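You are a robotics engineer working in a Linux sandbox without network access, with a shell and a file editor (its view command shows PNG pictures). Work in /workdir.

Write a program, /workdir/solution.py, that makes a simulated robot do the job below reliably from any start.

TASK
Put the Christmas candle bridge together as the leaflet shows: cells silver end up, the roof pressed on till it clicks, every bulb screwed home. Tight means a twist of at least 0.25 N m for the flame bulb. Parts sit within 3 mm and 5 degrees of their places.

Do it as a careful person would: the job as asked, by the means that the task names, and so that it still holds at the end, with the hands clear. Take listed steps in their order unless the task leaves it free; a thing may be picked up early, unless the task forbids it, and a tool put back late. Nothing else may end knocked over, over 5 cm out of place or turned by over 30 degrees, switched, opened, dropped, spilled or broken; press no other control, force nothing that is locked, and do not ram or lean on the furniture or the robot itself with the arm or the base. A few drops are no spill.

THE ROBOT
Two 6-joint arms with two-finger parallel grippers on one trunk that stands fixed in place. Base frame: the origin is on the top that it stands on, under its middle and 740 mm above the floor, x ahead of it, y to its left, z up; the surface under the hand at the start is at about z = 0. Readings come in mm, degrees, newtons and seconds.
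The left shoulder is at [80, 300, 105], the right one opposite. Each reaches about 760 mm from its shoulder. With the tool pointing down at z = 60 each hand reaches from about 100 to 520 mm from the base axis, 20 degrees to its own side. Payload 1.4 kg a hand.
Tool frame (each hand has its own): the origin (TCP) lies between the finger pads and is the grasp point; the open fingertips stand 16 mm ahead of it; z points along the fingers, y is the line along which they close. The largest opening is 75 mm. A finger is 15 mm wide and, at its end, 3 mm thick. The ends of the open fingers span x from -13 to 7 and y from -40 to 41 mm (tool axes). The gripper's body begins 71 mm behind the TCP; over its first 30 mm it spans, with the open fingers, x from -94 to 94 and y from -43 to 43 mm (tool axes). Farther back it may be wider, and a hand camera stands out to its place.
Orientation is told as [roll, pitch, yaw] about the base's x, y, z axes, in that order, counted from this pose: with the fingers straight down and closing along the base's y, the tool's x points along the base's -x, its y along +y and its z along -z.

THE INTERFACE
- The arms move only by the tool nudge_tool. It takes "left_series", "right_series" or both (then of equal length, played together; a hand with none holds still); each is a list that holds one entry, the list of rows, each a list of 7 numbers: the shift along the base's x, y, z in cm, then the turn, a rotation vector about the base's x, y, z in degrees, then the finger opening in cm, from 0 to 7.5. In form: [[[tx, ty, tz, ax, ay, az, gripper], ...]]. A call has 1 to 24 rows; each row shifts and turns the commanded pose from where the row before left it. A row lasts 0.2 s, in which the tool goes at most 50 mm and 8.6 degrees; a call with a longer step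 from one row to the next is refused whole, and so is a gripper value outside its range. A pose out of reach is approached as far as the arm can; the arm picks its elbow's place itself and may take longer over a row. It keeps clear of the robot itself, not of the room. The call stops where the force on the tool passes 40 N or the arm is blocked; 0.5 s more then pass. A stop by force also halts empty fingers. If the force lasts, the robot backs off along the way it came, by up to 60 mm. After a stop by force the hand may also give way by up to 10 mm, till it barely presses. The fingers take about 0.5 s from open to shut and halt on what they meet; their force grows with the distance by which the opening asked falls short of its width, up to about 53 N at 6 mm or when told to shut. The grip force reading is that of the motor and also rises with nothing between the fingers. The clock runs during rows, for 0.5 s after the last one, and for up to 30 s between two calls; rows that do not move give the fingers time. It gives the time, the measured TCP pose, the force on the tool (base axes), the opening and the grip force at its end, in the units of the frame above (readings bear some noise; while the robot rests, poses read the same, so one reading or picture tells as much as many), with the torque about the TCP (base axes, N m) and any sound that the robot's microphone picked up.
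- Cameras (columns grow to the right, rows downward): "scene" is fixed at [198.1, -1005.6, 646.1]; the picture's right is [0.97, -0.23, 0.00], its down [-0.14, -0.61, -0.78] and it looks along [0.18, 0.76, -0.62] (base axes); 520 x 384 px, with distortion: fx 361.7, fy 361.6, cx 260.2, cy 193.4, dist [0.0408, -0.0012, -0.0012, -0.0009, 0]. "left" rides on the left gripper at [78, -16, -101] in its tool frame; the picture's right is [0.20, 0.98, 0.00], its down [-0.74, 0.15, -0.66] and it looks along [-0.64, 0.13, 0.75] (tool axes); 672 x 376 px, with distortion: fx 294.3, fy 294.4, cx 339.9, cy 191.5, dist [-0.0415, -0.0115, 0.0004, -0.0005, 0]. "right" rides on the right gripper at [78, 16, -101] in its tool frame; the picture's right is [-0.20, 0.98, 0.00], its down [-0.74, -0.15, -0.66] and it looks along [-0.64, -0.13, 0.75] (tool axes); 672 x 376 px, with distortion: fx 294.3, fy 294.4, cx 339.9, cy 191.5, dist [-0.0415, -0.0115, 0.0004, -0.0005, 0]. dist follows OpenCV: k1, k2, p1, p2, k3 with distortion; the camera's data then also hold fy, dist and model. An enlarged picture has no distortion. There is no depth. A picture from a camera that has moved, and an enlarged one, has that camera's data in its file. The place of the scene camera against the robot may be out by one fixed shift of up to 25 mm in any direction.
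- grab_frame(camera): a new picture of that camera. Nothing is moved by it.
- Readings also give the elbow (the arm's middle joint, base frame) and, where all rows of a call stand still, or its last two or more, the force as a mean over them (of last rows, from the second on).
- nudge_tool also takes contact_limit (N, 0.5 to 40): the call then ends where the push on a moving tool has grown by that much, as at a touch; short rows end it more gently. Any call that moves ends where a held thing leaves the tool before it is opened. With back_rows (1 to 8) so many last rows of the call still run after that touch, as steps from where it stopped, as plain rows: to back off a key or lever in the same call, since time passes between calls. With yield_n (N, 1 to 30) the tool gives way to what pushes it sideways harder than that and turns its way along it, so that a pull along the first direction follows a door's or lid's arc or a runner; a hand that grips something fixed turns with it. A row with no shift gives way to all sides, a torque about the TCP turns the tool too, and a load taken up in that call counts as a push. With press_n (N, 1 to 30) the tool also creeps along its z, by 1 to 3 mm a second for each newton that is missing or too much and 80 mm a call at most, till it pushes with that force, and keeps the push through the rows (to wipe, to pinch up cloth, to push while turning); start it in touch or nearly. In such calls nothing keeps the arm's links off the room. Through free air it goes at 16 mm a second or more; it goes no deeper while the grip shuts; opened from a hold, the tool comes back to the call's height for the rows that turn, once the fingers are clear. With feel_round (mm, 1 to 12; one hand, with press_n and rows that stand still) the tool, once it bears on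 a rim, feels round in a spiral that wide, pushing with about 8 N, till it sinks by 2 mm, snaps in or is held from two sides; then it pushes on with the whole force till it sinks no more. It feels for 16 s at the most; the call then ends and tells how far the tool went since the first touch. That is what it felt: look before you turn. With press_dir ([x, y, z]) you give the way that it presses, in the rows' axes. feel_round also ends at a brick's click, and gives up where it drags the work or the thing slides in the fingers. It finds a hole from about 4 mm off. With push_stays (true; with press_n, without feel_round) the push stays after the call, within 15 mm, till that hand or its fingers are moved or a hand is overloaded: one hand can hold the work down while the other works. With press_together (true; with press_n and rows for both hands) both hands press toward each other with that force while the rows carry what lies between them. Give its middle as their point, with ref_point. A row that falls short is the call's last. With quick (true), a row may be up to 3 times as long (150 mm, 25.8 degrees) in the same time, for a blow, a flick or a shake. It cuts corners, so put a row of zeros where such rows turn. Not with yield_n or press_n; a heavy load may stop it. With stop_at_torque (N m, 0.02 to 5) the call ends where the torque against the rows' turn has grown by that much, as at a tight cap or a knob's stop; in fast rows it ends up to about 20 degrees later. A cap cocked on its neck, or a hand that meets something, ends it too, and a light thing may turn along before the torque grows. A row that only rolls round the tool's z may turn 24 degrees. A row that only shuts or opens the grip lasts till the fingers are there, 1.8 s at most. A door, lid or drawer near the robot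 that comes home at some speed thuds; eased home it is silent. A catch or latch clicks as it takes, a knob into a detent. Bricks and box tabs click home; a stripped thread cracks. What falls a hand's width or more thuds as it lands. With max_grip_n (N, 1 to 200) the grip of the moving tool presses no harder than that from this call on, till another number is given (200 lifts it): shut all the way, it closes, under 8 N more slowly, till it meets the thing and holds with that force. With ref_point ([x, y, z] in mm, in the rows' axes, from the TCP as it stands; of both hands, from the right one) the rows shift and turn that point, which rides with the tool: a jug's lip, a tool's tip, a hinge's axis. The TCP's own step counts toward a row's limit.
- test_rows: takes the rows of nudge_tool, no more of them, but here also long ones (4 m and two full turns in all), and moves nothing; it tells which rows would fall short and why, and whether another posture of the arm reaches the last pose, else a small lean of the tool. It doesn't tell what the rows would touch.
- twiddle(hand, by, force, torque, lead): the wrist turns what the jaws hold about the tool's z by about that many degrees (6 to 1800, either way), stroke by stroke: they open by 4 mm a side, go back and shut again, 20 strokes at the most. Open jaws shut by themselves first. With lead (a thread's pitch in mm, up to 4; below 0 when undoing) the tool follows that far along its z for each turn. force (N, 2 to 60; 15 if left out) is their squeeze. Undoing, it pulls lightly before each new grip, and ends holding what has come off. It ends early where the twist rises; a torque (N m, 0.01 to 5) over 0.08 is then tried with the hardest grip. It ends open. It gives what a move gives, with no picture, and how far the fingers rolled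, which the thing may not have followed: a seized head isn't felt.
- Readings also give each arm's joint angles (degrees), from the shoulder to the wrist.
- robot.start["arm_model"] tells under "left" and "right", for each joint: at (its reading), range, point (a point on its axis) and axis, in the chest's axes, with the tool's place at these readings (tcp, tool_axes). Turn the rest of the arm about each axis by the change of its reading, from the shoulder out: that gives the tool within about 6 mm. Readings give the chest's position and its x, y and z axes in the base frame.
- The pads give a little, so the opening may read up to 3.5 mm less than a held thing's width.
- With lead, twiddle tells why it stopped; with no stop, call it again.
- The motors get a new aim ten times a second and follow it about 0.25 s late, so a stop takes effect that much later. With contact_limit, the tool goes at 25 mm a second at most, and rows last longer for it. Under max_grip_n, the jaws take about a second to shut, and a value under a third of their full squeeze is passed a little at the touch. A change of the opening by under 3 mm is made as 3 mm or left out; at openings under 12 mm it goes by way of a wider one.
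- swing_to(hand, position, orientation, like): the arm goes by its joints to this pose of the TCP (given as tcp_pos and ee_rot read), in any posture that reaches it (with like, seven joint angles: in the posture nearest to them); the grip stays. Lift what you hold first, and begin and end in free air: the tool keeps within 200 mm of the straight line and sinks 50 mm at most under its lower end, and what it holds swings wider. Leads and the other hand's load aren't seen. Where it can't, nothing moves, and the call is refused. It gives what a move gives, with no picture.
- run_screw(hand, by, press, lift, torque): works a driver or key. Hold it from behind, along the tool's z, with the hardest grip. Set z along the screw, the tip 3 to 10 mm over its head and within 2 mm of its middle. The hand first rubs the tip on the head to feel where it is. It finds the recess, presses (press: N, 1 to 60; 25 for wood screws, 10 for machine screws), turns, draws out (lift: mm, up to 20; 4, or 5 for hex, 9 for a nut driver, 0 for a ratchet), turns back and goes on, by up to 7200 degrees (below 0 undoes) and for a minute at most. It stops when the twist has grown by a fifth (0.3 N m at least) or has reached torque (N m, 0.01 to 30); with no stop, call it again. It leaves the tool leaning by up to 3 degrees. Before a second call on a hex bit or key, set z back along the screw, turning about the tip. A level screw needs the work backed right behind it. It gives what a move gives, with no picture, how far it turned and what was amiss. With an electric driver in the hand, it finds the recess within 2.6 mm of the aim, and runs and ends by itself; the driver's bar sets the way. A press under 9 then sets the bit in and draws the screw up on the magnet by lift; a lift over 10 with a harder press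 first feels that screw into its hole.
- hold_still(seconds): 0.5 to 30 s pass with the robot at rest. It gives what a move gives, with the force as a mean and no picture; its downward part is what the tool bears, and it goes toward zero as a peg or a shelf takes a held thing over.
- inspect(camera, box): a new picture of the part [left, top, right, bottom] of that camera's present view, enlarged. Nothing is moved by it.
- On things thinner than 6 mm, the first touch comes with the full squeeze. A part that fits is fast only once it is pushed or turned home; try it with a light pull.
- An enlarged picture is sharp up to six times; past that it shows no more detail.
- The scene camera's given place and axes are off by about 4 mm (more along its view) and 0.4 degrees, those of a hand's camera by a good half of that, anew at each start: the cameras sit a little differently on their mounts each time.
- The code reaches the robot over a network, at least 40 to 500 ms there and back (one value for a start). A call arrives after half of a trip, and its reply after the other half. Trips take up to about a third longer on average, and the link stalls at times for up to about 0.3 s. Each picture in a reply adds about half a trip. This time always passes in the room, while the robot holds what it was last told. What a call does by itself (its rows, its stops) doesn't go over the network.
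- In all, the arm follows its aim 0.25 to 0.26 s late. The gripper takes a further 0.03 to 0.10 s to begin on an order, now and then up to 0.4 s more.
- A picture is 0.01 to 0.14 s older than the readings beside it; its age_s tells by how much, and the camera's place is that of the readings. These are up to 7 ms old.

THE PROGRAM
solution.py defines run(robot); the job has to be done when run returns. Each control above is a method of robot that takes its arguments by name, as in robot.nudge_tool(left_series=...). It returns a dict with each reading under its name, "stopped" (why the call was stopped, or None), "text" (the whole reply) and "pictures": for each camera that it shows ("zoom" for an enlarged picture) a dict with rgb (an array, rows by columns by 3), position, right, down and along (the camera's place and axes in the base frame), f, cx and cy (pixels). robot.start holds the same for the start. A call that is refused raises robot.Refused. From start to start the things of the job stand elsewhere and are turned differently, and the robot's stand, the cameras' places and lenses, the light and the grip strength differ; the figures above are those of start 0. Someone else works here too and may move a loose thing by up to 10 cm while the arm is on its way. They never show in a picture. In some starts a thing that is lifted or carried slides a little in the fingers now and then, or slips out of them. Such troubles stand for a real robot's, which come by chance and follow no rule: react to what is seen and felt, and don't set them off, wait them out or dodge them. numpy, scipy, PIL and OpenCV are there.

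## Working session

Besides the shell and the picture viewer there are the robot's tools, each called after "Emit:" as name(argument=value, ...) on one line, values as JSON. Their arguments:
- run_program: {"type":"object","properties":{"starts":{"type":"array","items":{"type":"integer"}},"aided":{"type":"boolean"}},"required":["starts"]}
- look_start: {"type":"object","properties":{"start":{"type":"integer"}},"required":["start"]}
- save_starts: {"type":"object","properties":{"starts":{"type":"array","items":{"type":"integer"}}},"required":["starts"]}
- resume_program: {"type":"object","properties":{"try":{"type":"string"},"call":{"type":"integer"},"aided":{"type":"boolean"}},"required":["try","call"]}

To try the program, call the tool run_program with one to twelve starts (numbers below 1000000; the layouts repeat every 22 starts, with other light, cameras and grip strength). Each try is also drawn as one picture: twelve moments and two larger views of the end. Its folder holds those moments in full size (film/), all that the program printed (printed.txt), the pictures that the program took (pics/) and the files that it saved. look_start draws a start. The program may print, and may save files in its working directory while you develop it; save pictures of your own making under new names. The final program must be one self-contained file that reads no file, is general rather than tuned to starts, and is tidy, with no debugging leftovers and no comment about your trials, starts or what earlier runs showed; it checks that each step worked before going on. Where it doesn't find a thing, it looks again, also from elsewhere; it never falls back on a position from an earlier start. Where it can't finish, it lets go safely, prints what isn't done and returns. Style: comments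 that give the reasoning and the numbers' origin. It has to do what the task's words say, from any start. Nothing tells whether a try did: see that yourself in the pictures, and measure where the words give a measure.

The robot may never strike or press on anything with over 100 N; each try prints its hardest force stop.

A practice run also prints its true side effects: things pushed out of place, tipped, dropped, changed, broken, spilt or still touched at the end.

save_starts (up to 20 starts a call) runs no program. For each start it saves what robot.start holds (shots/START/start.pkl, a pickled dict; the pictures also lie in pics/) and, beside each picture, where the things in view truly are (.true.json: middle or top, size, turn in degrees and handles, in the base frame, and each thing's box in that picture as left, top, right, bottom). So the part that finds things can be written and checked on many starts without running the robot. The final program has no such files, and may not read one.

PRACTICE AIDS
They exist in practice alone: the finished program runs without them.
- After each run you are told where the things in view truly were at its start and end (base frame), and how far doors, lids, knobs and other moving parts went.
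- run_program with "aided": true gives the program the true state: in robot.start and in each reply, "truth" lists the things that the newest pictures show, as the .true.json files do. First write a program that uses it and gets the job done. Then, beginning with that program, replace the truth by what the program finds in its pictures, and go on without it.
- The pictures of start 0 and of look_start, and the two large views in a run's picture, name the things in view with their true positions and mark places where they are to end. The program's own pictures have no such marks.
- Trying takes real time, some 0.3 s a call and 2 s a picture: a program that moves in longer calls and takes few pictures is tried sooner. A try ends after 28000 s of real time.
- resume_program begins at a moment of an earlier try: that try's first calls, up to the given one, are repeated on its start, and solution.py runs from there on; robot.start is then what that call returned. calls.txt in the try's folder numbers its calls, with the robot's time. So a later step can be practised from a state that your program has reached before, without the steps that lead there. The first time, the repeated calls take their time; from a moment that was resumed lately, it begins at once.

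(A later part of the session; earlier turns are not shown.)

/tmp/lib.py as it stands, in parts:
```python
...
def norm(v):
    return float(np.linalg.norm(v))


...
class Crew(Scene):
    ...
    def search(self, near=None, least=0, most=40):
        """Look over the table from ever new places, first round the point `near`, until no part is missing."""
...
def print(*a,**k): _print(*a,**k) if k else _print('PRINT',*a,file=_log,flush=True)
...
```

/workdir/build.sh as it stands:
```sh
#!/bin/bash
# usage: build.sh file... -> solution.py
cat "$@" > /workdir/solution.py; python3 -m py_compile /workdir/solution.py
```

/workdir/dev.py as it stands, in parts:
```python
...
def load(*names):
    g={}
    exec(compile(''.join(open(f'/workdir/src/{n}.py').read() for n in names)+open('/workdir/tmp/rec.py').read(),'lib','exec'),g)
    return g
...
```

```bash
cd /workdir && cat src/b_track.py && sed -n '75,200p' src/d_belief.py
```

```text
# ---------------------------------------------------------------- shapes

class Solid:
    """A convex piece of a thing: corners for its outline, faces for what it hides."""

    def __init__(self, corners, colour=None, coarse=None):
        self.corners, self.colour = np.array(corners, float), colour
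        faces = ConvexHull(self.corners if coarse is None else coarse).equations
        self.faces = np.unique(faces.round(4), axis=0)
        self.centre = (self.corners.min(0) + self.corners.max(0)) / 2
        self.radius = np.linalg.norm(self.corners - self.centre, axis=1).max()

    def entry(self, eye, rays):
        """After how many of its own lengths each ray from the eye enters this solid; infinite if it passes by."""
        rate, room = rays @ self.faces[:, :3].T, -(self.faces[:, :3] @ eye + self.faces[:, 3])
        t = room / np.where(np.abs(rate) < 1e-9, 1e-9, rate)
        enter, leave = np.where(rate < 0, t, 0).max(1), np.where(rate >= 0, t, np.inf).min(1)
        return np.where(enter < leave, enter, np.inf)

    def hides(self, eye, X):
        """Which points lie behind this solid by more than 1 mm, seen from the eye."""
        return self.entry(eye, X - eye) < 1 - 1.0 / np.linalg.norm(X - eye, axis=1)

    def distance(self, X):
        """A lower bound of the points' distance from the solid; below zero inside."""
        return (X @ self.faces[:, :3].T + self.faces[:, 3]).max(-1)


class Rim:
    """A round edge, seen from the side that `facing` points to along z; if it lies in a hollow, through that one's `mouth`."""

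    def __init__(self, centre, radius, colour, facing=1, mouth=None):
        self.centre, self.radius, self.colour, self.facing = np.array(centre, float), radius, colour, facing
        self.corners, self.mouth = ring(radius, 0, 48) + centre, mouth

    def frames(self, eye, X):
        """Which of the points are seen through this rim."""
        through = X + (eye - X) * (self.centre[2] - X[:, 2:]) / (eye[2] - X[:, 2:])
        return np.linalg.norm(through - self.centre, axis=1) < self.radius - 0.7


def slab(lo, hi):
    """A box to keep clear of: its pose, half sizes and the radius of its upright edges."""
    lo, hi = np.array(lo, float), np.array(hi, float)
    return pose((lo + hi) / 2), (hi - lo) / 2 - (2, 2, 0), 2.0


def rod(radius, a, b):
    a, b = np.array(a, float), np.array(b, float)
    return pose((a + b) / 2, turn_between(EZ, b - a)), EZ * norm(b - a) / 2, radius


def ring(radius, z, n):
    a = np.arange(n) * 2 * math.pi / n
    return np.c_[radius * np.cos(a), radius * np.sin(a), np.full(n, float(z))]


def lathe(profile, colour=None, at=(0, 0, 0)):
    """A turned solid from (radius, z) pairs."""
    fine, coarse = (np.vstack([ring(r, z, n) for r, z in profile]) + at for n in (40, 12))
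    return Solid(fine, colour, coarse)


def block(lo, hi, colour=None, bevel=0.0):
    lo, hi = np.array(lo, float), np.array(hi, float)
    signs = np.array([[i, j, k] for i in (-1, 1) for j in (-1, 1) for k in (-1, 1)])
    sharp = (lo + hi) / 2 + signs * (hi - lo) / 2
    if not bevel:
        return Solid(sharp, colour)
    fan = np.array([unit([i, j, k]) for i in (0, 1) for j in (0, 1) for k in (0, 1) if i + j + k])
    return Solid(np.vstack([c + bevel * s * (fan - 1) for c, s in zip(sharp, signs)]), colour, sharp)


# ---------------------------------------------------------------- pictures

def feature(rgb, colour):
    """A measure that is higher on a thing of this colour than on what surrounds it; ratios, so light matters little."""
    r, g, b = rgb[..., 0] + 4, rgb[..., 1] + 4, rgb[..., 2] + 4
    if colour == "any":
        return 0 * r
    if colour == "red":
        return np.clip((1 - np.maximum(g, b) / r - 0.3) / 0.3, 0, 1)
    if colour in ("dark", "slate"):
        return -np.log(np.maximum(np.maximum(r, g), b))
    if colour == "white":
        return np.log(np.minimum(np.minimum(r, g), b)) - 3 * np.clip(b / r - 1, 0, 0.3)
    if colour == "yellow":
        return np.clip((1 - b / g - 0.05) / 0.6, -0.2, 1)
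    if colour == "wood":
        return np.clip((1 - b / g + 0.15) / 0.45, 0, 1)
    if colour == "green":
        return np.clip(1 - r / g, -0.8, 0.5) - np.log(b)  # a cell's shiny edges mirror the table, but darker
    return 0.7 * np.log(g) - np.clip(np.log(b / r) / 0.35, 0, 1)


HAND_FOCUS, TABLE_BLUE = 294.3, np.array([107.0, 130.0, 151.0])


def balance(data):
    """Gains that take out a camera's cast and brightness; the bluest fifth of what is not dark is the table."""
    rgb = data["rgb"][::3, ::3].reshape(-1, 3) + 1.0
    rgb = rgb[rgb[:, 1] > 60]
    blue = np.log(rgb[:, 2] / rgb[:, 0])
    return TABLE_BLUE / np.median(rgb[np.abs(blue - np.percentile(blue, 85)) < 0.07], 0)


class Picture:
    """An undistorted picture; T is the camera's pose (right, down, along) as well as it is known."""
    maps = {}

    def __init__(self, data, gains=(1, 1, 1)):
        rgb = np.ascontiguousarray(data["rgb"])
        self.h, self.w = rgb.shape[:2]
        self.f, self.c = float(data["f"]), np.array([data["cx"], data["cy"]], float)
        if "dist" in data:
            key = (self.w, self.f, *self.c, *data["dist"])
            if key not in self.maps:
                K, flat = ([[self.f, 0, self.c[0]], [0, fy, self.c[1]], [0, 0, 1]] for fy in (data["fy"], self.f))
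                self.maps[key] = cv2.initUndistortRectifyMap(np.array(K), np.array(data["dist"], float), None,
                                                             np.array(flat), (self.w, self.h), cv2.CV_32FC1)
            rgb = cv2.remap(rgb, *self.maps[key], cv2.INTER_CUBIC, borderMode=cv2.BORDER_REPLICATE)
            self.c -= 0.64  # so that whole and enlarged pictures of one view lie on each other
        self.rgb, self.enlarged = rgb * np.array(gains, np.float32), "dist" not in data
        u, _, v = np.linalg.svd(np.array([data["right"], data["down"], data["along"]], float).T)
        self.given = pose(data["position"], u @ v)
        self.T = self.given
        self.covered = np.zeros((self.h, self.w), np.uint8)

    def pixels(self, C):
        return self.c + self.f * C[..., :2] / np.maximum(C[..., 2:], 1.0)

    def project(self, X):
        return self.pixels(apply(inv(self.T), X))

    def scale(self, X):
        """Pixels to a millimetre at the point X."""
        return self.f / max((X - self.T[:3, 3]) @ self.T[:3, 2], 0.5 * norm(X - self.T[:3, 3]), 1.0)

    def window(self, uv, half, scale):
        """A square part of this view to draw in, and the affine map that leads there."""
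        view, corner = copy.copy(self), np.round(uv - half)
        view.f, view.c = self.f * scale, (self.c - corner) * scale
        view.w = view.h = int(2 * half * scale) + 1
        return view, np.c_[np.eye(2), -corner] * scale

    def rays(self, uv):
        d = (np.asarray(uv, float) - self.c) / self.f
        return np.concatenate([d, np.ones_like(d[..., :1])], -1) @ self.T[:3, :3].T

    def on_level(self, uv, z):
        d = self.rays(uv)
        return self.T[:3, 3] + d * (z - self.T[2, 3]) / np.minimum(d[..., 2:], -1e-3)

    def shows(self, uv, border=3):
        """Which pixels lie in the picture and are not covered by the hand's own fingers."""
        u, v = np.round(uv[..., 0]).astype(int), np.round(uv[..., 1]).astype(int)
        ok = (u >= border) & (v >= border) & (u < self.w - border) & (v < self.h - border)
        return ok & (self.covered[np.clip(v, 0, self.h - 1), np.clip(u, 0, self.w - 1)] == 0)

    def outline(self, corners, T):
        """The outline of a convex solid at pose T, as points in the camera's axes; None if it is out of sight."""
        C = apply(inv(self.T) @ T, corners)
        near = 0.3 * np.linalg.norm(C, axis=1).min() + 1
        front = C[:, 2] > near
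        if front.sum() < 3:
            return None
        if not front.all():
            a, b = C[front][::1 + front.sum() // 30, None], C[~front][None, ::1 + (~front).sum() // 30]
            cut = a + (b - a) * (a[..., 2:] - near) / (a[..., 2:] - b[..., 2:])
            C = np.vstack([C[front], cut.reshape(-1, 3)])
        uv = self.pixels(C)
        if (uv.max(0) < 0).any() or (uv.min(0) > (self.w, self.h)).any():
            return None
        return C[cv2.convexHull(uv.astype(np.float32), returnPoints=False).ravel()]

    def paint(self, mask, solids, T, value=1, margin=0):
        for s in solids:
            C = self.outline(s.corners, T) if isinstance(s, Solid) else None
            if C is not None:
                uv = self.pixels(C).clip(-8e3, 8e3) + margin
                cv2.fillConvexPoly(mask, np.round(uv * 8).astype(np.int32), value, shift=3)
        return mask

    def blank(self):
        return np.zeros((self.h, self.w), np.uint8)

    def grown(self, mask, by):
        """The mask made wider by so many pixels of a whole picture, or narrower if that is below zero."""
        kernel = cv2.getStructuringElement(cv2.MORPH_ELLIPSE, (2 * round(abs(by) * self.f / HAND_FOCUS) + 1,) * 2)
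        return (cv2.dilate if by > 0 else cv2.erode)(mask.astype(np.uint8), kernel)

    def shades(self):
        """Which pixels have the colour of each kind of thing, after the table's blue was balanced to TABLE_BLUE."""
        r, g, b = np.moveaxis(cv2.GaussianBlur(self.rgb, (0, 0), 0.7) + 4, -1, 0)
        red = np.maximum(g, b) < 0.62 * r
        green = (r + b < 1.76 * g) & (r < 0.8 * g) & (b < 1.08 * g)
        gold = (b < 0.56 * g) & ~red & (r > 0.85 * g)
        wood = (b < 0.82 * g) & ~gold & ~red & (r > g)
        return dict(red=red, green=green, gold=gold, wood=wood, warm=gold | wood | (red & (b < 0.6 * g)),
                    cell=green | ((b > 0.72 * r) & (b < 1.2 * r) & (g > 72)),
                    table=(b > 1.25 * r) & ~green & (g > 60), white=(b > 0.87 * r) & (b < 1.17 * r) & (g > 72),
                    dark=(b > r) & (b < 1.32 * r) & (g < 105), light=(b < 1.25 * r) & (g > 66))


# ---------------------------------------------------------------- fitting a model's edges to pictures

def edge_points(pic, pieces, T, others, spacing):
    """Points (thing's axes), outward normals (picture) and colours of the edges that the camera can see."""
    to_thing = inv(T) @ pic.T
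    eye = to_thing[:3, 3]
    found, polygons = [], {}
    for k, s in enumerate(pieces):
        if isinstance(s, Rim) and s.facing * unit(eye - s.centre)[2] < 0.25:
            continue
        C = pic.outline(s.corners, T) if s.colour else None
        if C is None or len(C) < 3:
            continue
        uv = pic.pixels(C)
        if isinstance(s, Solid):
            polygons[k] = uv
        side = np.roll(uv, -1, 0) - uv
        length = np.linalg.norm(side, axis=1) + 1e-9
        ends = np.cumsum(length)
        at = np.arange(spacing / 2, ends[-1], min(spacing, ends[-1] / 16))
        i = np.searchsorted(ends, at)
        j = (i + 1) % len(C)
        t = (1 - (ends[i] - at) / length[i])[:, None]
        t = t * C[i, 2:] / (t * C[i, 2:] + (1 - t) * C[j, 2:])
        P, n = C[i] + t * (C[j] - C[i]), np.c_[side[i, 1], -side[i, 0]] / length[i, None]
        p = pic.pixels(P)
        ok = pic.shows(p + 2 * n) & pic.shows(p - 2 * n)
        found.append((apply(to_thing, P[ok]), p[ok], n[ok], np.full(ok.sum(), k)))
    if not found:
        return np.zeros((0, 3)), np.zeros((0, 2)), np.zeros((0, 2)), np.zeros(0, int)
    X, uv, n, owner = (np.concatenate(a) for a in zip(*found))
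    keep = np.ones(len(X), bool)
    # An outline in front of another piece of its own colour does not show.
    for colour in {pieces[k].colour for k in polygons}:
        same = [k for k in polygons if pieces[k].colour == colour]
        if len(same) > 1:
            mask = pic.blank()
            for k in same:
                cv2.fillConvexPoly(mask, np.round(polygons[k].clip(-8e3, 8e3) * 8).astype(np.int32), 1, shift=3)
            u, v = np.round(uv + 2.5 * n).astype(int).clip(0, (pic.w - 1, pic.h - 1)).T
            keep &= ~(np.isin(owner, same) & (mask[v, u] > 0))
    sunk = [k for k, s in enumerate(pieces) if isinstance(s, Rim) and s.mouth]
    for k in sunk:
        keep[owner == k] &= pieces[k].mouth.frames(eye, X[owner == k])
    for solids, S in [(pieces, T), *others]:
        M = inv(S) @ T
        e, Y = apply(M, eye), apply(M, X)
        rays = (Y - e) / np.linalg.norm(Y - e, axis=1)[:, None]
        for k, s in enumerate(solids):
            if isinstance(s, Solid):
                d = s.centre - e
                near = keep & (d @ d - (rays @ d) ** 2 < s.radius ** 2)
                if solids is pieces:
                    near &= ~np.isin(owner, sunk + [k])
                if near.any():
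                    keep[near] = ~s.hides(e, Y[near])
    return X[keep], uv[keep], n[keep], owner[keep]


def find_edges(pic, uv, n, colours, reach):
    """For each point, how far along its normal the colour's edge lies, and whether one was found."""
    steps = np.arange(-reach - 3, reach + 4)
    at = (uv[:, None] + steps[None, :, None] * n[:, None]).astype(np.float32)
    along = np.c_[-n[:, 1], n[:, 0]].astype(np.float32)[:, None]
    rgb = sum(cv2.remap(pic.rgb, at + k * along, None, cv2.INTER_LINEAR, borderMode=cv2.BORDER_REPLICATE)
              for k in (-1, 0, 1)) / 3
    F = np.zeros(rgb.shape[:2], np.float32)
    for colour in set(colours):
        rows = colours == colour
        F[rows] = feature(rgb[rows], colour)

    def drop(values):
        return (values[:, 1:-5] + values[:, 2:-4] - values[:, 4:-2] - values[:, 5:-1]) / 2

    fall = np.minimum(drop(F), 0.9) + 0.05 * (F[:, 2:-4] - F[:, 4:-2])
    # From close by any sharp step will do for an edge; so too for the roof, which may be lighter than its own shadow.
    if pic.enlarged or "slate" in colours:
        change = np.linalg.norm(drop(np.log(rgb + 4)), axis=-1)
        fall = np.maximum(fall, np.minimum(2.2 * change, 0.17 + 0.3 * change))
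    fall = fall * pic.shows(at[:, 5:-1]) * pic.shows(at[:, 1:-5])
    best = np.argmax(fall * (1 - 0.5 * (steps[3:-3] / (reach + 1)) ** 2), 1)
    rows = np.arange(len(uv))
    # The share of the inner colour in the pixels across the edge places it to a fraction of a pixel.
    window = rgb[rows[:, None], best[:, None] + np.arange(7)]
    inner, outer = window[:, :2].mean(1), window[:, 5:].mean(1)
    step = inner - outer
    share = np.einsum("nkc,nc->nk", window[:, 1:6] - outer[:, None], step) / ((step * step).sum(1)[:, None] + 1e-3)
    good = (fall[rows, best] > 0.17) & (np.linalg.norm(step, axis=1) > 7)
    return best - reach - 2.5 + share.clip(-0.1, 1.1).sum(1), good


class Fit:
    """A fitted pose: info is the inverse covariance of (shift, turn about the thing's origin) in base axes."""

    def __init__(self, T, info, hits, total):
        self.T, self.info, self.hits, self.total = T, info, hits, total
        self.share = hits / max(total, 1)


def fit_edges(views, pieces, T, doubt, reaches, begin=None):
    """Move a model until its edges lie on those in the pictures.

    views holds (picture, what else stands in it); doubt is the covariance of the pose given; reaches are the search
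    widths, from coarse to fine. Their unit is a pixel, or 0.2 mm if that is more: the models are no better."""
    start, prior, T = T, np.linalg.inv(doubt), T if begin is None else begin
    names = np.array([str(s.colour) for s in pieces])
    info, hits, total = np.zeros((6, 6)), 0, 0
    for reach in reaches:
        J, miss, total = [], [], 0
        for pic, others in views:
            grain = max(1.0, 0.2 * pic.scale(T[:3, 3]))
            X, uv, n, owner = edge_points(pic, pieces, T, others, 4 * grain)
            total += len(X)
            if len(X) == 0:
                continue
            d, good = find_edges(pic, uv, n, names[owner], round(reach * grain))
            arm = X[good] @ T[:3, :3].T
            C = apply(inv(pic.T), arm + T[:3, 3])
            g = np.c_[n[good], -(n[good] * C[:, :2]).sum(1) / C[:, 2]] * pic.f / C[:, 2:] @ pic.T[:3, :3].T
            J.append(np.c_[g / grain, cross(arm, g) / grain, np.ones(len(g))])
            miss.append(d[good] / grain)
        if sum(len(m) for m in miss) < 6:
            return Fit(T, np.zeros((6, 6)), 0, total)
        J, miss = np.vstack(J), np.concatenate(miss)
        away = gap(start, T)
        move = np.zeros(7)
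        for scale in np.geomspace(reach, max(0.2 * reach, 0.7), 5):
            r = miss - J @ move
            # Neighbouring edge points share their errors, so many count for little more than twenty.
            w = 1 / (1 + (r / scale) ** 2) ** 2 / max(0.5, 0.1 * reach) ** 2 / (1 + len(r) / 20)
            # The seventh unknown lets blur move all edges in or out by half a unit, which is then not taken for depth.
            full = (J * w[:, None]).T @ J + np.diag([0] * 6 + [1 / 0.5 ** 2])
            move = np.linalg.solve(full + np.pad(prior, (0, 1)), J.T @ (w * miss) - np.r_[prior @ away, 0])
        info = full[:6, :6] - np.outer(full[:6, 6], full[6, :6]) / full[6, 6]
        T = moved(T, move[:6])
        hits = int((np.abs(miss - J @ move) < 1.3).sum())
    return Fit(T, info, hits, total)


def match_outline(pic, kind, votes, uv, extent, level=0.0):
    """Rests on this level, within `extent` pixels of uv, whose outline suits the votes (1 for, -1 against), with scores up to 1.

    The best of each rest and half turn is given, best first."""
    size = kind.radius * pic.scale(pic.on_level(uv, 20))
    view, warp = pic.window(uv, 1.5 * size + extent, min(1.0, (14 + kind.radius / 6) / size))
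    field = cv2.warpAffine(votes, warp, (view.w, view.h))
    trim = [s for s in kind.pieces if s.colour != kind.pieces[0].colour and s.centre[2] > kind.pieces[0].centre[2]]
    best = {}
    for k, (rest, period) in enumerate(kind.rests):
        centre = apply(rest, kind.pieces[0].centre)
        X = pic.on_level(uv, centre[2] + level)
        for yaw in np.arange(0, period + 1e-3 * (period == 0), min(15 * DEG, 20 / kind.radius)):
            T = pose(X, rot(EZ * yaw)) @ shifted(rest, -centre)
            inner = view.paint(view.paint(view.blank(), kind.body, T), trim, T, 0)
            outer = cv2.dilate(inner, np.ones((3, 3), np.uint8), iterations=3)
            if inner.sum() < 8:
                continue
            u, v, w, h = cv2.boundingRect(outer)
            outer -= cv2.dilate(inner, np.ones((3, 3), np.uint8))
            stencil = (inner / inner.sum() - outer / max(outer.sum(), 1)).astype(np.float32)[v:v + h, u:u + w] / 2
            _, score, _, corner = cv2.minMaxLoc(cv2.matchTemplate(field, stencil, cv2.TM_CCORR))
            if score > best.get((k, yaw // math.pi), (0, 0))[1]:
                best[k, yaw // math.pi] = shifted(T, view.on_level(view.project(X) + corner - (u, v), X[2]) - X), score
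    return sorted(best.values(), key=lambda match: -match[1])


def spread(shift, turn, R=np.eye(3)):
    """The covariance of a pose from standard errors (mm, degrees) along the axes R."""
    B = np.kron(np.eye(2), R)
    return B @ np.diag(np.r_[np.ones(3) * shift, np.ones(3) * turn * DEG] ** 2) @ B.T
    """Something on the table. `holder` is the arm that carries it, and `grip` its pose in that tool's axes."""

    def __init__(self, kind, T):
        self.kind, self.T = kind, T
        self.holder = self.grip = self.grip_doubt = self.hold = self.place = None
        self.sightings = self.misses = self.failures = 0

    def amend(self, step):
        self.T = moved(self.T, step)


class Belief:
    """A Kalman filter over the arms' errors and the things' poses: every look at a thing also calibrates the arm."""

    def __init__(self):
        self.members, self.P = [], np.zeros((0, 0))

    def add(self, member, cov):
        n = len(self.P)
        self.P = np.pad(self.P, (0, len(cov)))
        self.P[n:, n:] = cov
        member.slot = np.arange(n, len(self.P))
        self.members.append(member)

    def remove(self, member):
        if member in self.members:
            self.members.remove(member)
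            self.P = np.delete(np.delete(self.P, member.slot, 0), member.slot, 1)
            for other in self.members:
                other.slot = other.slot - len(member.slot) * (other.slot[0] > member.slot[0])

    def doubt(self, member):
        return self.P[np.ix_(member.slot, member.slot)]

    def loosen(self, member, cov):
        self.P[np.ix_(member.slot, member.slot)] += cov

    def arrive(self, arm, q):
        """The arm now reads q: what only held near its last posture fades."""
        if norm(q - arm.q) > 1e-6:
            keep = 0.97 * np.exp(-np.abs(q - arm.q) / arm.NEARBY_RANGE)
            nearby = arm.slot[30:36]
            self.P[nearby] *= keep[:, None]
            self.P[:, nearby] *= keep
            self.P[nearby, nearby] += (1 - keep ** 2) * arm.NEARBY ** 2
            arm.slack[4] *= keep
            arm.q = q

    def seen_from(self, arm, thing):
        """How the thing's pose against the arm's camera hangs on the unknowns, and that pose's covariance."""
        H = np.zeros((6, len(self.P)))
        H[:, thing.slot] = np.eye(6)
        if arm:
            H[:, arm.slot] = -arm.effect(thing.T[:3, 3])
        return H, H @ self.P @ H.T

    def absorb(self, H, S, step, info):
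        """Take in a fit that began with the covariance S, moved by `step` and brought the information `info`."""
        gain = np.linalg.solve(S, H @ self.P).T
        self.P -= gain @ (S - np.linalg.inv(np.linalg.inv(S) + info)) @ gain.T
        self.P = (self.P + self.P.T) / 2
        change = gain @ step
        for member in self.members:
            member.amend(change[member.slot])

    def pin(self, arm, thing, T, cov):
        """The thing is at T, within that covariance: in the room, or against the arm's hand if one is given."""
        H, S = self.seen_from(arm, thing)
        self.absorb(H, S, S @ np.linalg.solve(S + cov, gap(thing.T, T)), np.linalg.inv(cov))
```

```bash
cd /workdir && python3 - <<'E'
import json,glob,collections
C=collections.Counter()
for k in range(22):
    S={}
    for f in glob.glob(f'shots/{k}/pics/*.true.json'):
        d=json.load(open(f))
        for t in (d if isinstance(d,list) else d['things']): S[(t['name'],tuple(t['centre']))]=t
    for t in S.values(): C[t['name'],round(t.get('tilt',0)/10)*10]+=1
for k in sorted(C): print(k,C[k])
E
grep -hE "SLID|left the" runs/03[1-79]*/dev.txt | awk '{print}' | python3 -c "
import sys,re,ast
import numpy as np
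big=[]
for l in sys.stdin:
    m=re.search(r'SLID (\[.*\])',l)
    if m:
        v=np.array(ast.literal_eval(m.group(1)))
        if np.linalg.norm(v[:3])>7 or np.linalg.norm(v[3:])>12: print(l.strip())
    else: print(l.strip()[:140])
"
```

```text
('candle sleeve', 0) 88
('candle sleeve', 70) 2
('candle sleeve', 90) 11
('candle sleeve', 110) 2
('cottage roof', 0) 4
('drip dish', 0) 107
('flame bulb', 0) 1
('flame bulb', 90) 97
('green cell', 0) 40
[189]   SLID [-1.4, 0.2, -0.2, -1.9, -13.6, 0.5]
[127]   SLID [-7.5, -0.9, -3.2, 2.1, -15.2, -0.4]
[670]   SLID [-8.5, -0.0, 1.5, 0.2, -8.4, -0.1]
[303]   SLID [2.3, 0.4, -1.9, -2.3, 16.7, 1.4]
[303]   SLID [2.2, 0.1, -2.3, -0.6, 16.0, 0.5]
[66]   SLID [1.4, 0.2, 7.2, -0.1, 0.8, 0.0]
[349]   SLID [-1.5, -0.3, 0.9, 2.5, -12.7, -0.7]
[453]   !! right F[1.8, 2.0, -0.9] M[0.01, -0.03, 0.01] gap 0.0 gf 15.9 stopped in row 5 (right hand): the held thing left the tool; the com
[454] TROUBLE the sleeve has left the fingers ['attempt', 'fetch', 'take', 'check_load']
PRINT sleeve 4: the sleeve has left the fingers
[352]   SLID [1.8, -0.2, -1.6, 1.2, 14.1, -0.1]
[242]   SLID [2.4, 0.3, -1.8, -1.9, 16.5, 0.4]
[493]   SLID [10.1, 3.6, -10.1, -3.7, 12.5, 2.6]
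[1178]   SLID [-6.7, 0.1, 1.2, 0.8, -16.8, -0.4]
[463]   SLID [-5.8, -0.4, 4.0, 0.5, -8.0, -0.3]
[181]   !! right F[0.3, -0.7, 0.1] M[0.02, 0.02, -0.05] gap 13.3 gf 0.1 stopped in row 6 (right hand): the held thing left the tool; the com
[182] TROUBLE the right arm was stopped on its way: stopped in row 6 (right hand): the held thing left the tool; the commanded pose is now t
PRINT dish 5: the right arm was stopped on its way: stopped in row 6 (right hand): the held thing left the tool; the commanded pose is now t
[1351]   SLID [-2.2, 0.4, 2.8, -0.0, -13.6, 0.0]
[1012]   SLID [6.1, -1.3, -6.7, 1.7, 21.6, -2.3]
```

```bash
cd /workdir && ./build.sh src/[a-z]_*.py src/z_run.txt && (python3 -m pyflakes solution.py 2>&1 | head); python3 - <<'E'
import ast,re,collections
src=open('solution.py').read(); T=ast.parse(src)
words=collections.Counter(re.findall(r'[A-Za-z_][A-Za-z_0-9]*',src))
for n in ast.walk(T):
    if isinstance(n,(ast.FunctionDef,ast.ClassDef)) and words[n.name]<2 and not n.name.startswith('__'): print('unused',n.name)
    if isinstance(n,ast.Name) and isinstance(n.ctx,ast.Store) and words[n.id]<2: print('unused var',n.id)
    if isinstance(n,ast.Attribute) and isinstance(n.ctx,ast.Store) and words[n.attr]<2: print('unused attr',n.attr)
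    if isinstance(n,ast.FunctionDef):
        body=collections.Counter(x.id for x in ast.walk(n) if isinstance(x,ast.Name) and isinstance(x.ctx,ast.Load))
        for a in n.args.args:
            if a.arg!='self' and not body[a.arg]: print('unused arg',n.name,a.arg)
        for x in ast.walk(n):
            if isinstance(x,ast.Name) and isinstance(x.ctx,ast.Store) and not body[x.id] and x.id!='_': print('unused local',n.name,x.id)
        if not ast.get_docstring(n) and n.end_lineno-n.lineno>7: print('no doc',n.name,n.end_lineno-n.lineno)
        if n.args.defaults:
            print('   defaults',n.name,[a.arg for a in n.args.args[-len(n.args.defaults):]],words[n.name]-1)
for i,l in enumerate(src.split('\n')):
    if len(l)>134: print(i+1,len(l),l[:60])
E
grep -nE "trial|starts?\b.*#|#.*start|\"\"\".*start|earlier" solution.py | head -20; head -12 runs/038_start110/calls.txt | cut -c1-200
```

```text
python3.13: No module named pyflakes
   defaults pose ['p', 'R'] 68
   defaults on_table ['yaw'] 2
   defaults tool_axes ['lean'] 3
   defaults lathe ['colour', 'at'] 14
   defaults block ['colour', 'bevel'] 7
   defaults fit_edges ['begin'] 2
   defaults match_outline ['level'] 2
   defaults spread ['R'] 12
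   defaults holder ['prisms'] 15
   defaults find_route ['margin'] 2
   defaults from_above ['side'] 4
   defaults sliding ['across'] 2
no doc run 8
   defaults inverse ['strict'] 7
   defaults __init__ ['colour', 'coarse'] 25
   defaults __init__ ['facing', 'mouth'] 25
no doc __init__ 16
   defaults __init__ ['gains'] 25
   defaults shows ['border'] 21
   defaults paint ['value', 'margin'] 6
no doc __init__ 11
   defaults __init__ ['close'] 25
   defaults eye ['q'] 53
   defaults tool ['q'] 60
   defaults distances ['far'] 5
   defaults __init__ ['floor'] 25
no doc __init__ 9
   defaults lens ['pic', 'opening'] 6
   defaults send ['still'] 6
   defaults follow ['speed', 'still'] 5
   defaults line ['step'] 6
   defaults press ['rows'] 4
   defaults set_opening ['force', 'rows'] 9
   defaults balls ['opening'] 41
   defaults picture ['opening'] 22
   defaults fit ['begin', 'pieces', 'widest'] 51
   defaults colours ['shade'] 15
   defaults track ['begin'] 8
   defaults explained ['missed', 'colours'] 4
no doc track_bridge 14
   defaults room ['without', 'floor', 'now'] 27
   defaults go ['floor', 'still', 'speed'] 9
   defaults best_view ['with_bridge'] 3
   defaults search ['near', 'least', 'most'] 5
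   defaults __init__ ['liked', 'turns', 'cost'] 25
   defaults tools ['grips'] 31
   defaults effort ['room'] 16
   defaults fitting ['grips'] 14
   defaults poses_of ['skew'] 1
   defaults free_poses ['count'] 2
   defaults way_stations ['keep'] 2
   defaults takings ['skew'] 2
   defaults choose ['at_once'] 2
   defaults lift ['height'] 7
   defaults sight ['may_hide'] 9
no doc attempt 13
no doc achieve 13
no doc onward 8
   defaults around ['turn'] 6
652 137                   [lathe([(6.4, 11.8), (6.4, 33.1)], "wood",
1332 164             _, _, stats, centres = cv2.connectedComponentsWi
1352 137                 if fit.hits >= 12 and fit.share > 0.68 and s
1646 136             hand.send([turned(shifted(T, 12 * k * EZ), outwa
1759 139          ROOF: [Hold(42.4, 16, from_above((0, 0, 8), 90), 30
1862 139         fittings = [(hand, hold, self.fitting(hand, hold, go
125:    """One arm's kinematics. The link lengths are those of robot.start["arm_model"] folded back to zero angles.
1347:                trial = Thing(kind, T)
1348:                fit = self.fit(pic, trial, first_doubt(kind, T), T)
1349:                own, _, count = self.colours(pic, trial, fit.T)
1643:        """Lift both hands blindly. They start at the top of what they reach with the fingers down, so they also lean outward."""
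2280:            trial = Thing(kind, self.bridge.T @ goal.place @ pose(height * EZ))
2281:            fit = self.fit(pic, trial, spread((0.7, 0.7, 2.5), (3, 3, 1)), pieces=kind.on_bridge)
2284:                there = norm(T[:2, 3]) < 2.5 and self.colours(pic, trial, fit.T, "light")[0] > 0.7
2286:                there = norm(T[:2, 3]) < 5 and (fit.hits >= 40 and fit.share > 0.8 or self.colours(pic, trial, fit.T)[0] > 0.5)
1 2.8 s nudge_tool
2 5.5 s nudge_tool
3 9.5 s nudge_tool
4 9.7 s grab_frame
5 13.4 s nudge_tool
6 19.0 s nudge_tool
7 23.1 s nudge_tool
8 23.3 s grab_frame
9 25.8 s nudge_tool
10 26.0 s grab_frame
11 27.8 s nudge_tool
12 30.1 s nudge_tool
```

```bash
cd /workdir && for d in runs/03[3-69]*; do echo -n "$(basename $d) "; sed -n '/== the roof/,/== dish 1/p' $d/dev.txt | grep -E "  press|examine" | sed -E 's/.*press ([0-9]+) \S* +(\S+) \[[^,]*,[^,]*, ([^]]*)\].*(snap|click).*/P\1:\3:SNAP/; s/.*press ([0-9]+) \S* +(\S+) \[[^,]*,[^,]*, ([^]]*)\].*/P\1:\3/; s/.*examine the roof \S+ \S+ \[[^,]*,[^,]*, ([^]]*)\].*/E:\1/' | tr '\n' ' ' | cut -c1-170; echo; done; grep -h "heard" runs/03[3-69]*/dev.txt | grep -o "'heard': '[^']*'" | sed -E 's/[0-9.]+//g' | sort | uniq -c | sort -rn | head
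```

```text
033_start68 P8:-6.0 P14:-6.8:SNAP P2:-5.3 E:1.1 

033_start69 P8:-8.0:SNAP E:2.0 

033_start73 P8:-5.2 P14:-7.4:SNAP P2:-5.2 E:0.6 

033_start83 P8:-6.6:SNAP E:0.2 

033_start84 P8:-7.4:SNAP E:0.2 

034_start70 P8:-4.8 P14:-5.8:SNAP P2:-4.4 E:0.5 

034_start71 P8:-5.4 P14:-6.2:SNAP P2:-4.7 E:0.3 

034_start74 P8:-6.4:SNAP E:0.3 

034_start90 P8:-6.6:SNAP E:0.3 

035_start75 P8:-5.9:SNAP E:0.4 

035_start76 P8:-6.8:SNAP E:0.6 

035_start80 P8:-6.6:SNAP E:0.2 

035_start81 P8:-6.7:SNAP E:0.5 

035_start96 P8:-6.5:SNAP E:0.3 

036_start57 P8:-5.1 P14:-6.1:SNAP P2:-5.0 E:1.2 

036_start82 P8:-6.7:SNAP E:0.5 

036_start85 P8:-5.4 P14:-6.8:SNAP P2:-5.7 E:0.3 

036_start87 P8:-5.7:SNAP E:0.5 

039_start64 [163]   press 3 (7,) 8.0  F[0.8, -1.4, 1.8] M[0.01, -0.01, -0.03] gap 42.9 gf 27.6   P8:-5.0 P14:-6.2:SNAP P2:-5.2 E:0.2 

     38 'heard': 'snap'
      2 'heard': 'thud'
      1 'heard': 'pop'
```

```bash
cd /workdir && grep -B3 -A6 "'pop'" runs/03[3-69]*/dev.txt | cut -c1-220; cat > tmp/heard.py <<'E'
import pickle,glob,collections
C=collections.Counter()
for f in sorted(glob.glob('runs/03[1-9]*/log.pkl')):
    try: D=pickle.load(open(f,'rb'))
    except Exception as e: print(f,e); continue
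    for i,(n,k,r,_) in enumerate(D['log']):
        if isinstance(r,dict) and r.get('heard'):
            C[n,r['heard']]+=1
            if r['heard']!='snap': print(f,i+1,n,r['heard'])
print(C)
r=[r for n,k,r,_ in D['log'] if n=='inspect'][0]; print(r.keys(), r['text'][:300])
E
./py tmp/heard.py
```

```text
runs/033_start69/dev.txt-[163]   !! right F[-1.7, -2.0, 8.2] M[0.19, 0.02, -0.06] gap 69.4 gf 31.1  {'heard': 'snap'}
runs/033_start69/dev.txt-[163]   press 8 (5,) 4.9 [0.8, 0.0, -8.0] tilt [-0.6, 0.5] F[-1.7, -2.0, 8.2] M[0.19, 0.02, -0.06] gap 69.4 gf 31.1  {'heard': 'snap'}
runs/033_start69/dev.txt-[164]   sight [1.3, -0.2, -6.6] tilt [-0.5, 0.3] 158/158 262/330 
runs/033_start69/dev.txt:[166]   !! right F[-2.6, -5.2, -2.0] M[0.01, -0.03, 0.02] gap 75.0 gf 0.0  {'heard': 'pop'}
runs/033_start69/dev.txt-[167]   examine the roof 155/188 337/406 [-0.9, 0.3, 2.0] [-1.0, 0.7] bridge [-0.1, 0.3, -0.0]
runs/033_start69/dev.txt-[167] == dish 1
runs/033_start69/dev.txt-[167] checkpoint 167 t 224.8 cpu 12
runs/033_start69/dev.txt-[167] choose dish 1 5 cost 1.0 
runs/033_start69/dev.txt-[167] take dish right [270.0, 178.0, -0.0] tilt 0 lean 20 w 41.8
runs/033_start69/dev.txt-[178] TROUBLE the right hand does not get to its place ['attempt', 'fetch', 'take', 'settle']
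runs/033_start69/log.pkl 166 nudge_tool pop
runs/034_start71/log.pkl 625 nudge_tool thud
runs/036_start57/log.pkl 588 nudge_tool thud
Counter({('nudge_tool', 'snap'): 25, ('nudge_tool', 'thud'): 2, ('nudge_tool', 'pop'): 1})
dict_keys(['stopped', 'text', '3.36 times; it has an f, cx and cy of its own', 'pictures']) 3.36 times; it has an f, cx and cy of its own
```

```bash
cd /workdir && cat > tmp/tight.py <<'E'
import re,sys,glob,ast
import numpy as np
rows=[]
for f in sorted(sum((glob.glob(f'runs/{p}*/dev.txt') for p in sys.argv[1:]),[])):
    cur={}
    for l in open(f):
        m=re.search(r'== (bulb \d)',l)
        if m: name=m.group(1); cur.setdefault(name,dict(t=0,M=[],h=[],g=[]))
        if not cur: continue
        m=re.search(r'twist (-?\d+) F(\[.*?\]) M(\[.*?\]) gap (\S+) gf (\S+)',l)
        if m: cur[name]['t']-=int(m.group(1)); cur[name]['M'].append(ast.literal_eval(m.group(3))[2]); cur[name]['g'].append(float(m.group(5)))
        m=re.search(r'examine bulb \d \S+ \S+ (\[.*?\])',l)
        if m: cur[name]['h'].append(ast.literal_eval(m.group(1))[2])
    print(f[5:-8],' | '.join(f"{d['t']} {d['M'][-2]:.2f},{d['M'][-1]:.2f} {d['h'][-1]}" for d in cur.values() if len(d['M'])>1 and d['h']))
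E
python3 tmp/tight.py 033 034 035 036 039
```

```text
033_start68 906 0.09,0.52 -1.4 | 993 0.31,0.60 -0.8 | 920 0.06,0.65 -0.7 | 920 0.07,0.64 0.2
033_start69 958 0.27,0.51 -1.0 | 960 0.38,0.54 -1.0 | 918 0.05,0.47 0.6 | 1000 0.40,0.79 -0.2 | 1050 0.37,0.49 1.6
033_start73 949 0.40,0.53 -0.7 | 960 0.20,0.66 -1.1 | 920 0.05,0.51 -0.5 | 960 0.40,0.61 -0.4 | 920 0.03,0.65 1.0
033_start83 984 0.38,0.66 -1.3 | 957 0.29,0.65 -0.5 | 958 0.30,0.61 -0.6 | 995 0.40,0.58 -0.5 | 957 0.34,0.67 1.6
033_start84 994 0.41,0.54 -0.8 | 920 0.06,0.55 -1.3 | 950 0.07,0.65 0.1 | 920 0.07,0.63 -0.7 | 920 0.14,0.61 0.3
034_start70 906 0.07,0.66 -1.2 | 960 0.28,0.54 -1.2 | 1000 0.35,0.82 -0.7 | 920 0.03,0.65 -1.0 | 960 0.40,0.50 1.2
034_start71 950 0.18,0.55 -1.5 | 950 0.12,0.70 -0.6 | 950 0.27,0.52 -0.6 | 1031 0.45,0.49 -0.6 | 919 0.02,0.48 0.5
034_start74 920 0.09,0.69 -1.2 | 921 0.05,0.47 -0.5 | 1000 0.29,0.78 -0.3 | 950 0.37,0.58 0.0 | 1050 0.24,0.53 1.3
034_start90 950 0.25,0.53 -1.4 | 949 0.21,0.49 -1.2 | 1105 0.47,0.98 -0.5 | 956 0.22,0.75 0.3 | 1000 0.08,0.49 1.5
035_start75 920 0.04,0.66 -1.0 | 960 0.40,0.50 -0.8 | 920 0.07,0.58 -0.4 | 960 0.43,0.71 -0.7 | 1000 0.33,0.55 -0.7
035_start76 920 0.07,0.50 -0.6 | 993 0.45,0.50 -1.0 | 940 0.37,0.59 0.1 | 994 0.35,0.54 -0.8 | 1176 0.35,0.54 1.1
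035_start80 992 0.43,0.50 -1.0 | 992 0.43,0.58 -0.9 | 957 0.19,0.55 -0.4 | 993 0.38,0.56 -0.3 | 960 0.10,0.53 1.3
035_start81 960 0.43,0.53 -0.9 | 960 0.40,0.54 -1.0 | 920 0.06,0.51 -0.3 | 920 0.02,0.66 -0.7 | 920 0.03,0.48 1.1
035_start96 920 0.05,0.50 -1.1 | 958 0.40,0.46 -0.6 | 920 0.11,0.56 -0.2 | 950 0.11,0.53 -0.0 | 920 0.07,0.53 0.9
036_start57 920 0.08,0.64 -0.8 | 995 0.41,0.75 0.2 | 958 0.44,0.48 -0.7 | 957 0.28,0.48 -0.0
036_start82 957 0.24,0.50 -0.5 | 949 0.40,0.60 -1.0 | 955 0.37,0.58 0.5 | 956 0.34,0.63 0.3 | 960 0.08,0.54 -0.3
036_start85 906 0.07,0.63 -1.5 | 920 0.09,0.50 -0.6 | 920 0.04,0.64 -0.7 | 920 0.08,0.49 0.4 | 950 0.39,0.63 0.8
036_start87 1000 0.43,0.78 -0.9 | 960 0.42,0.55 -1.0 | 960 0.44,0.51 -0.4 | 920 0.06,0.60 -0.6 | 950 0.15,0.54 1.3
039_start64 956 0.29,0.57 -0.0 | 950 0.43,0.63 -1.5 | 940 0.16,0.60 -0.2 | 960 0.40,0.49 -0.5
```

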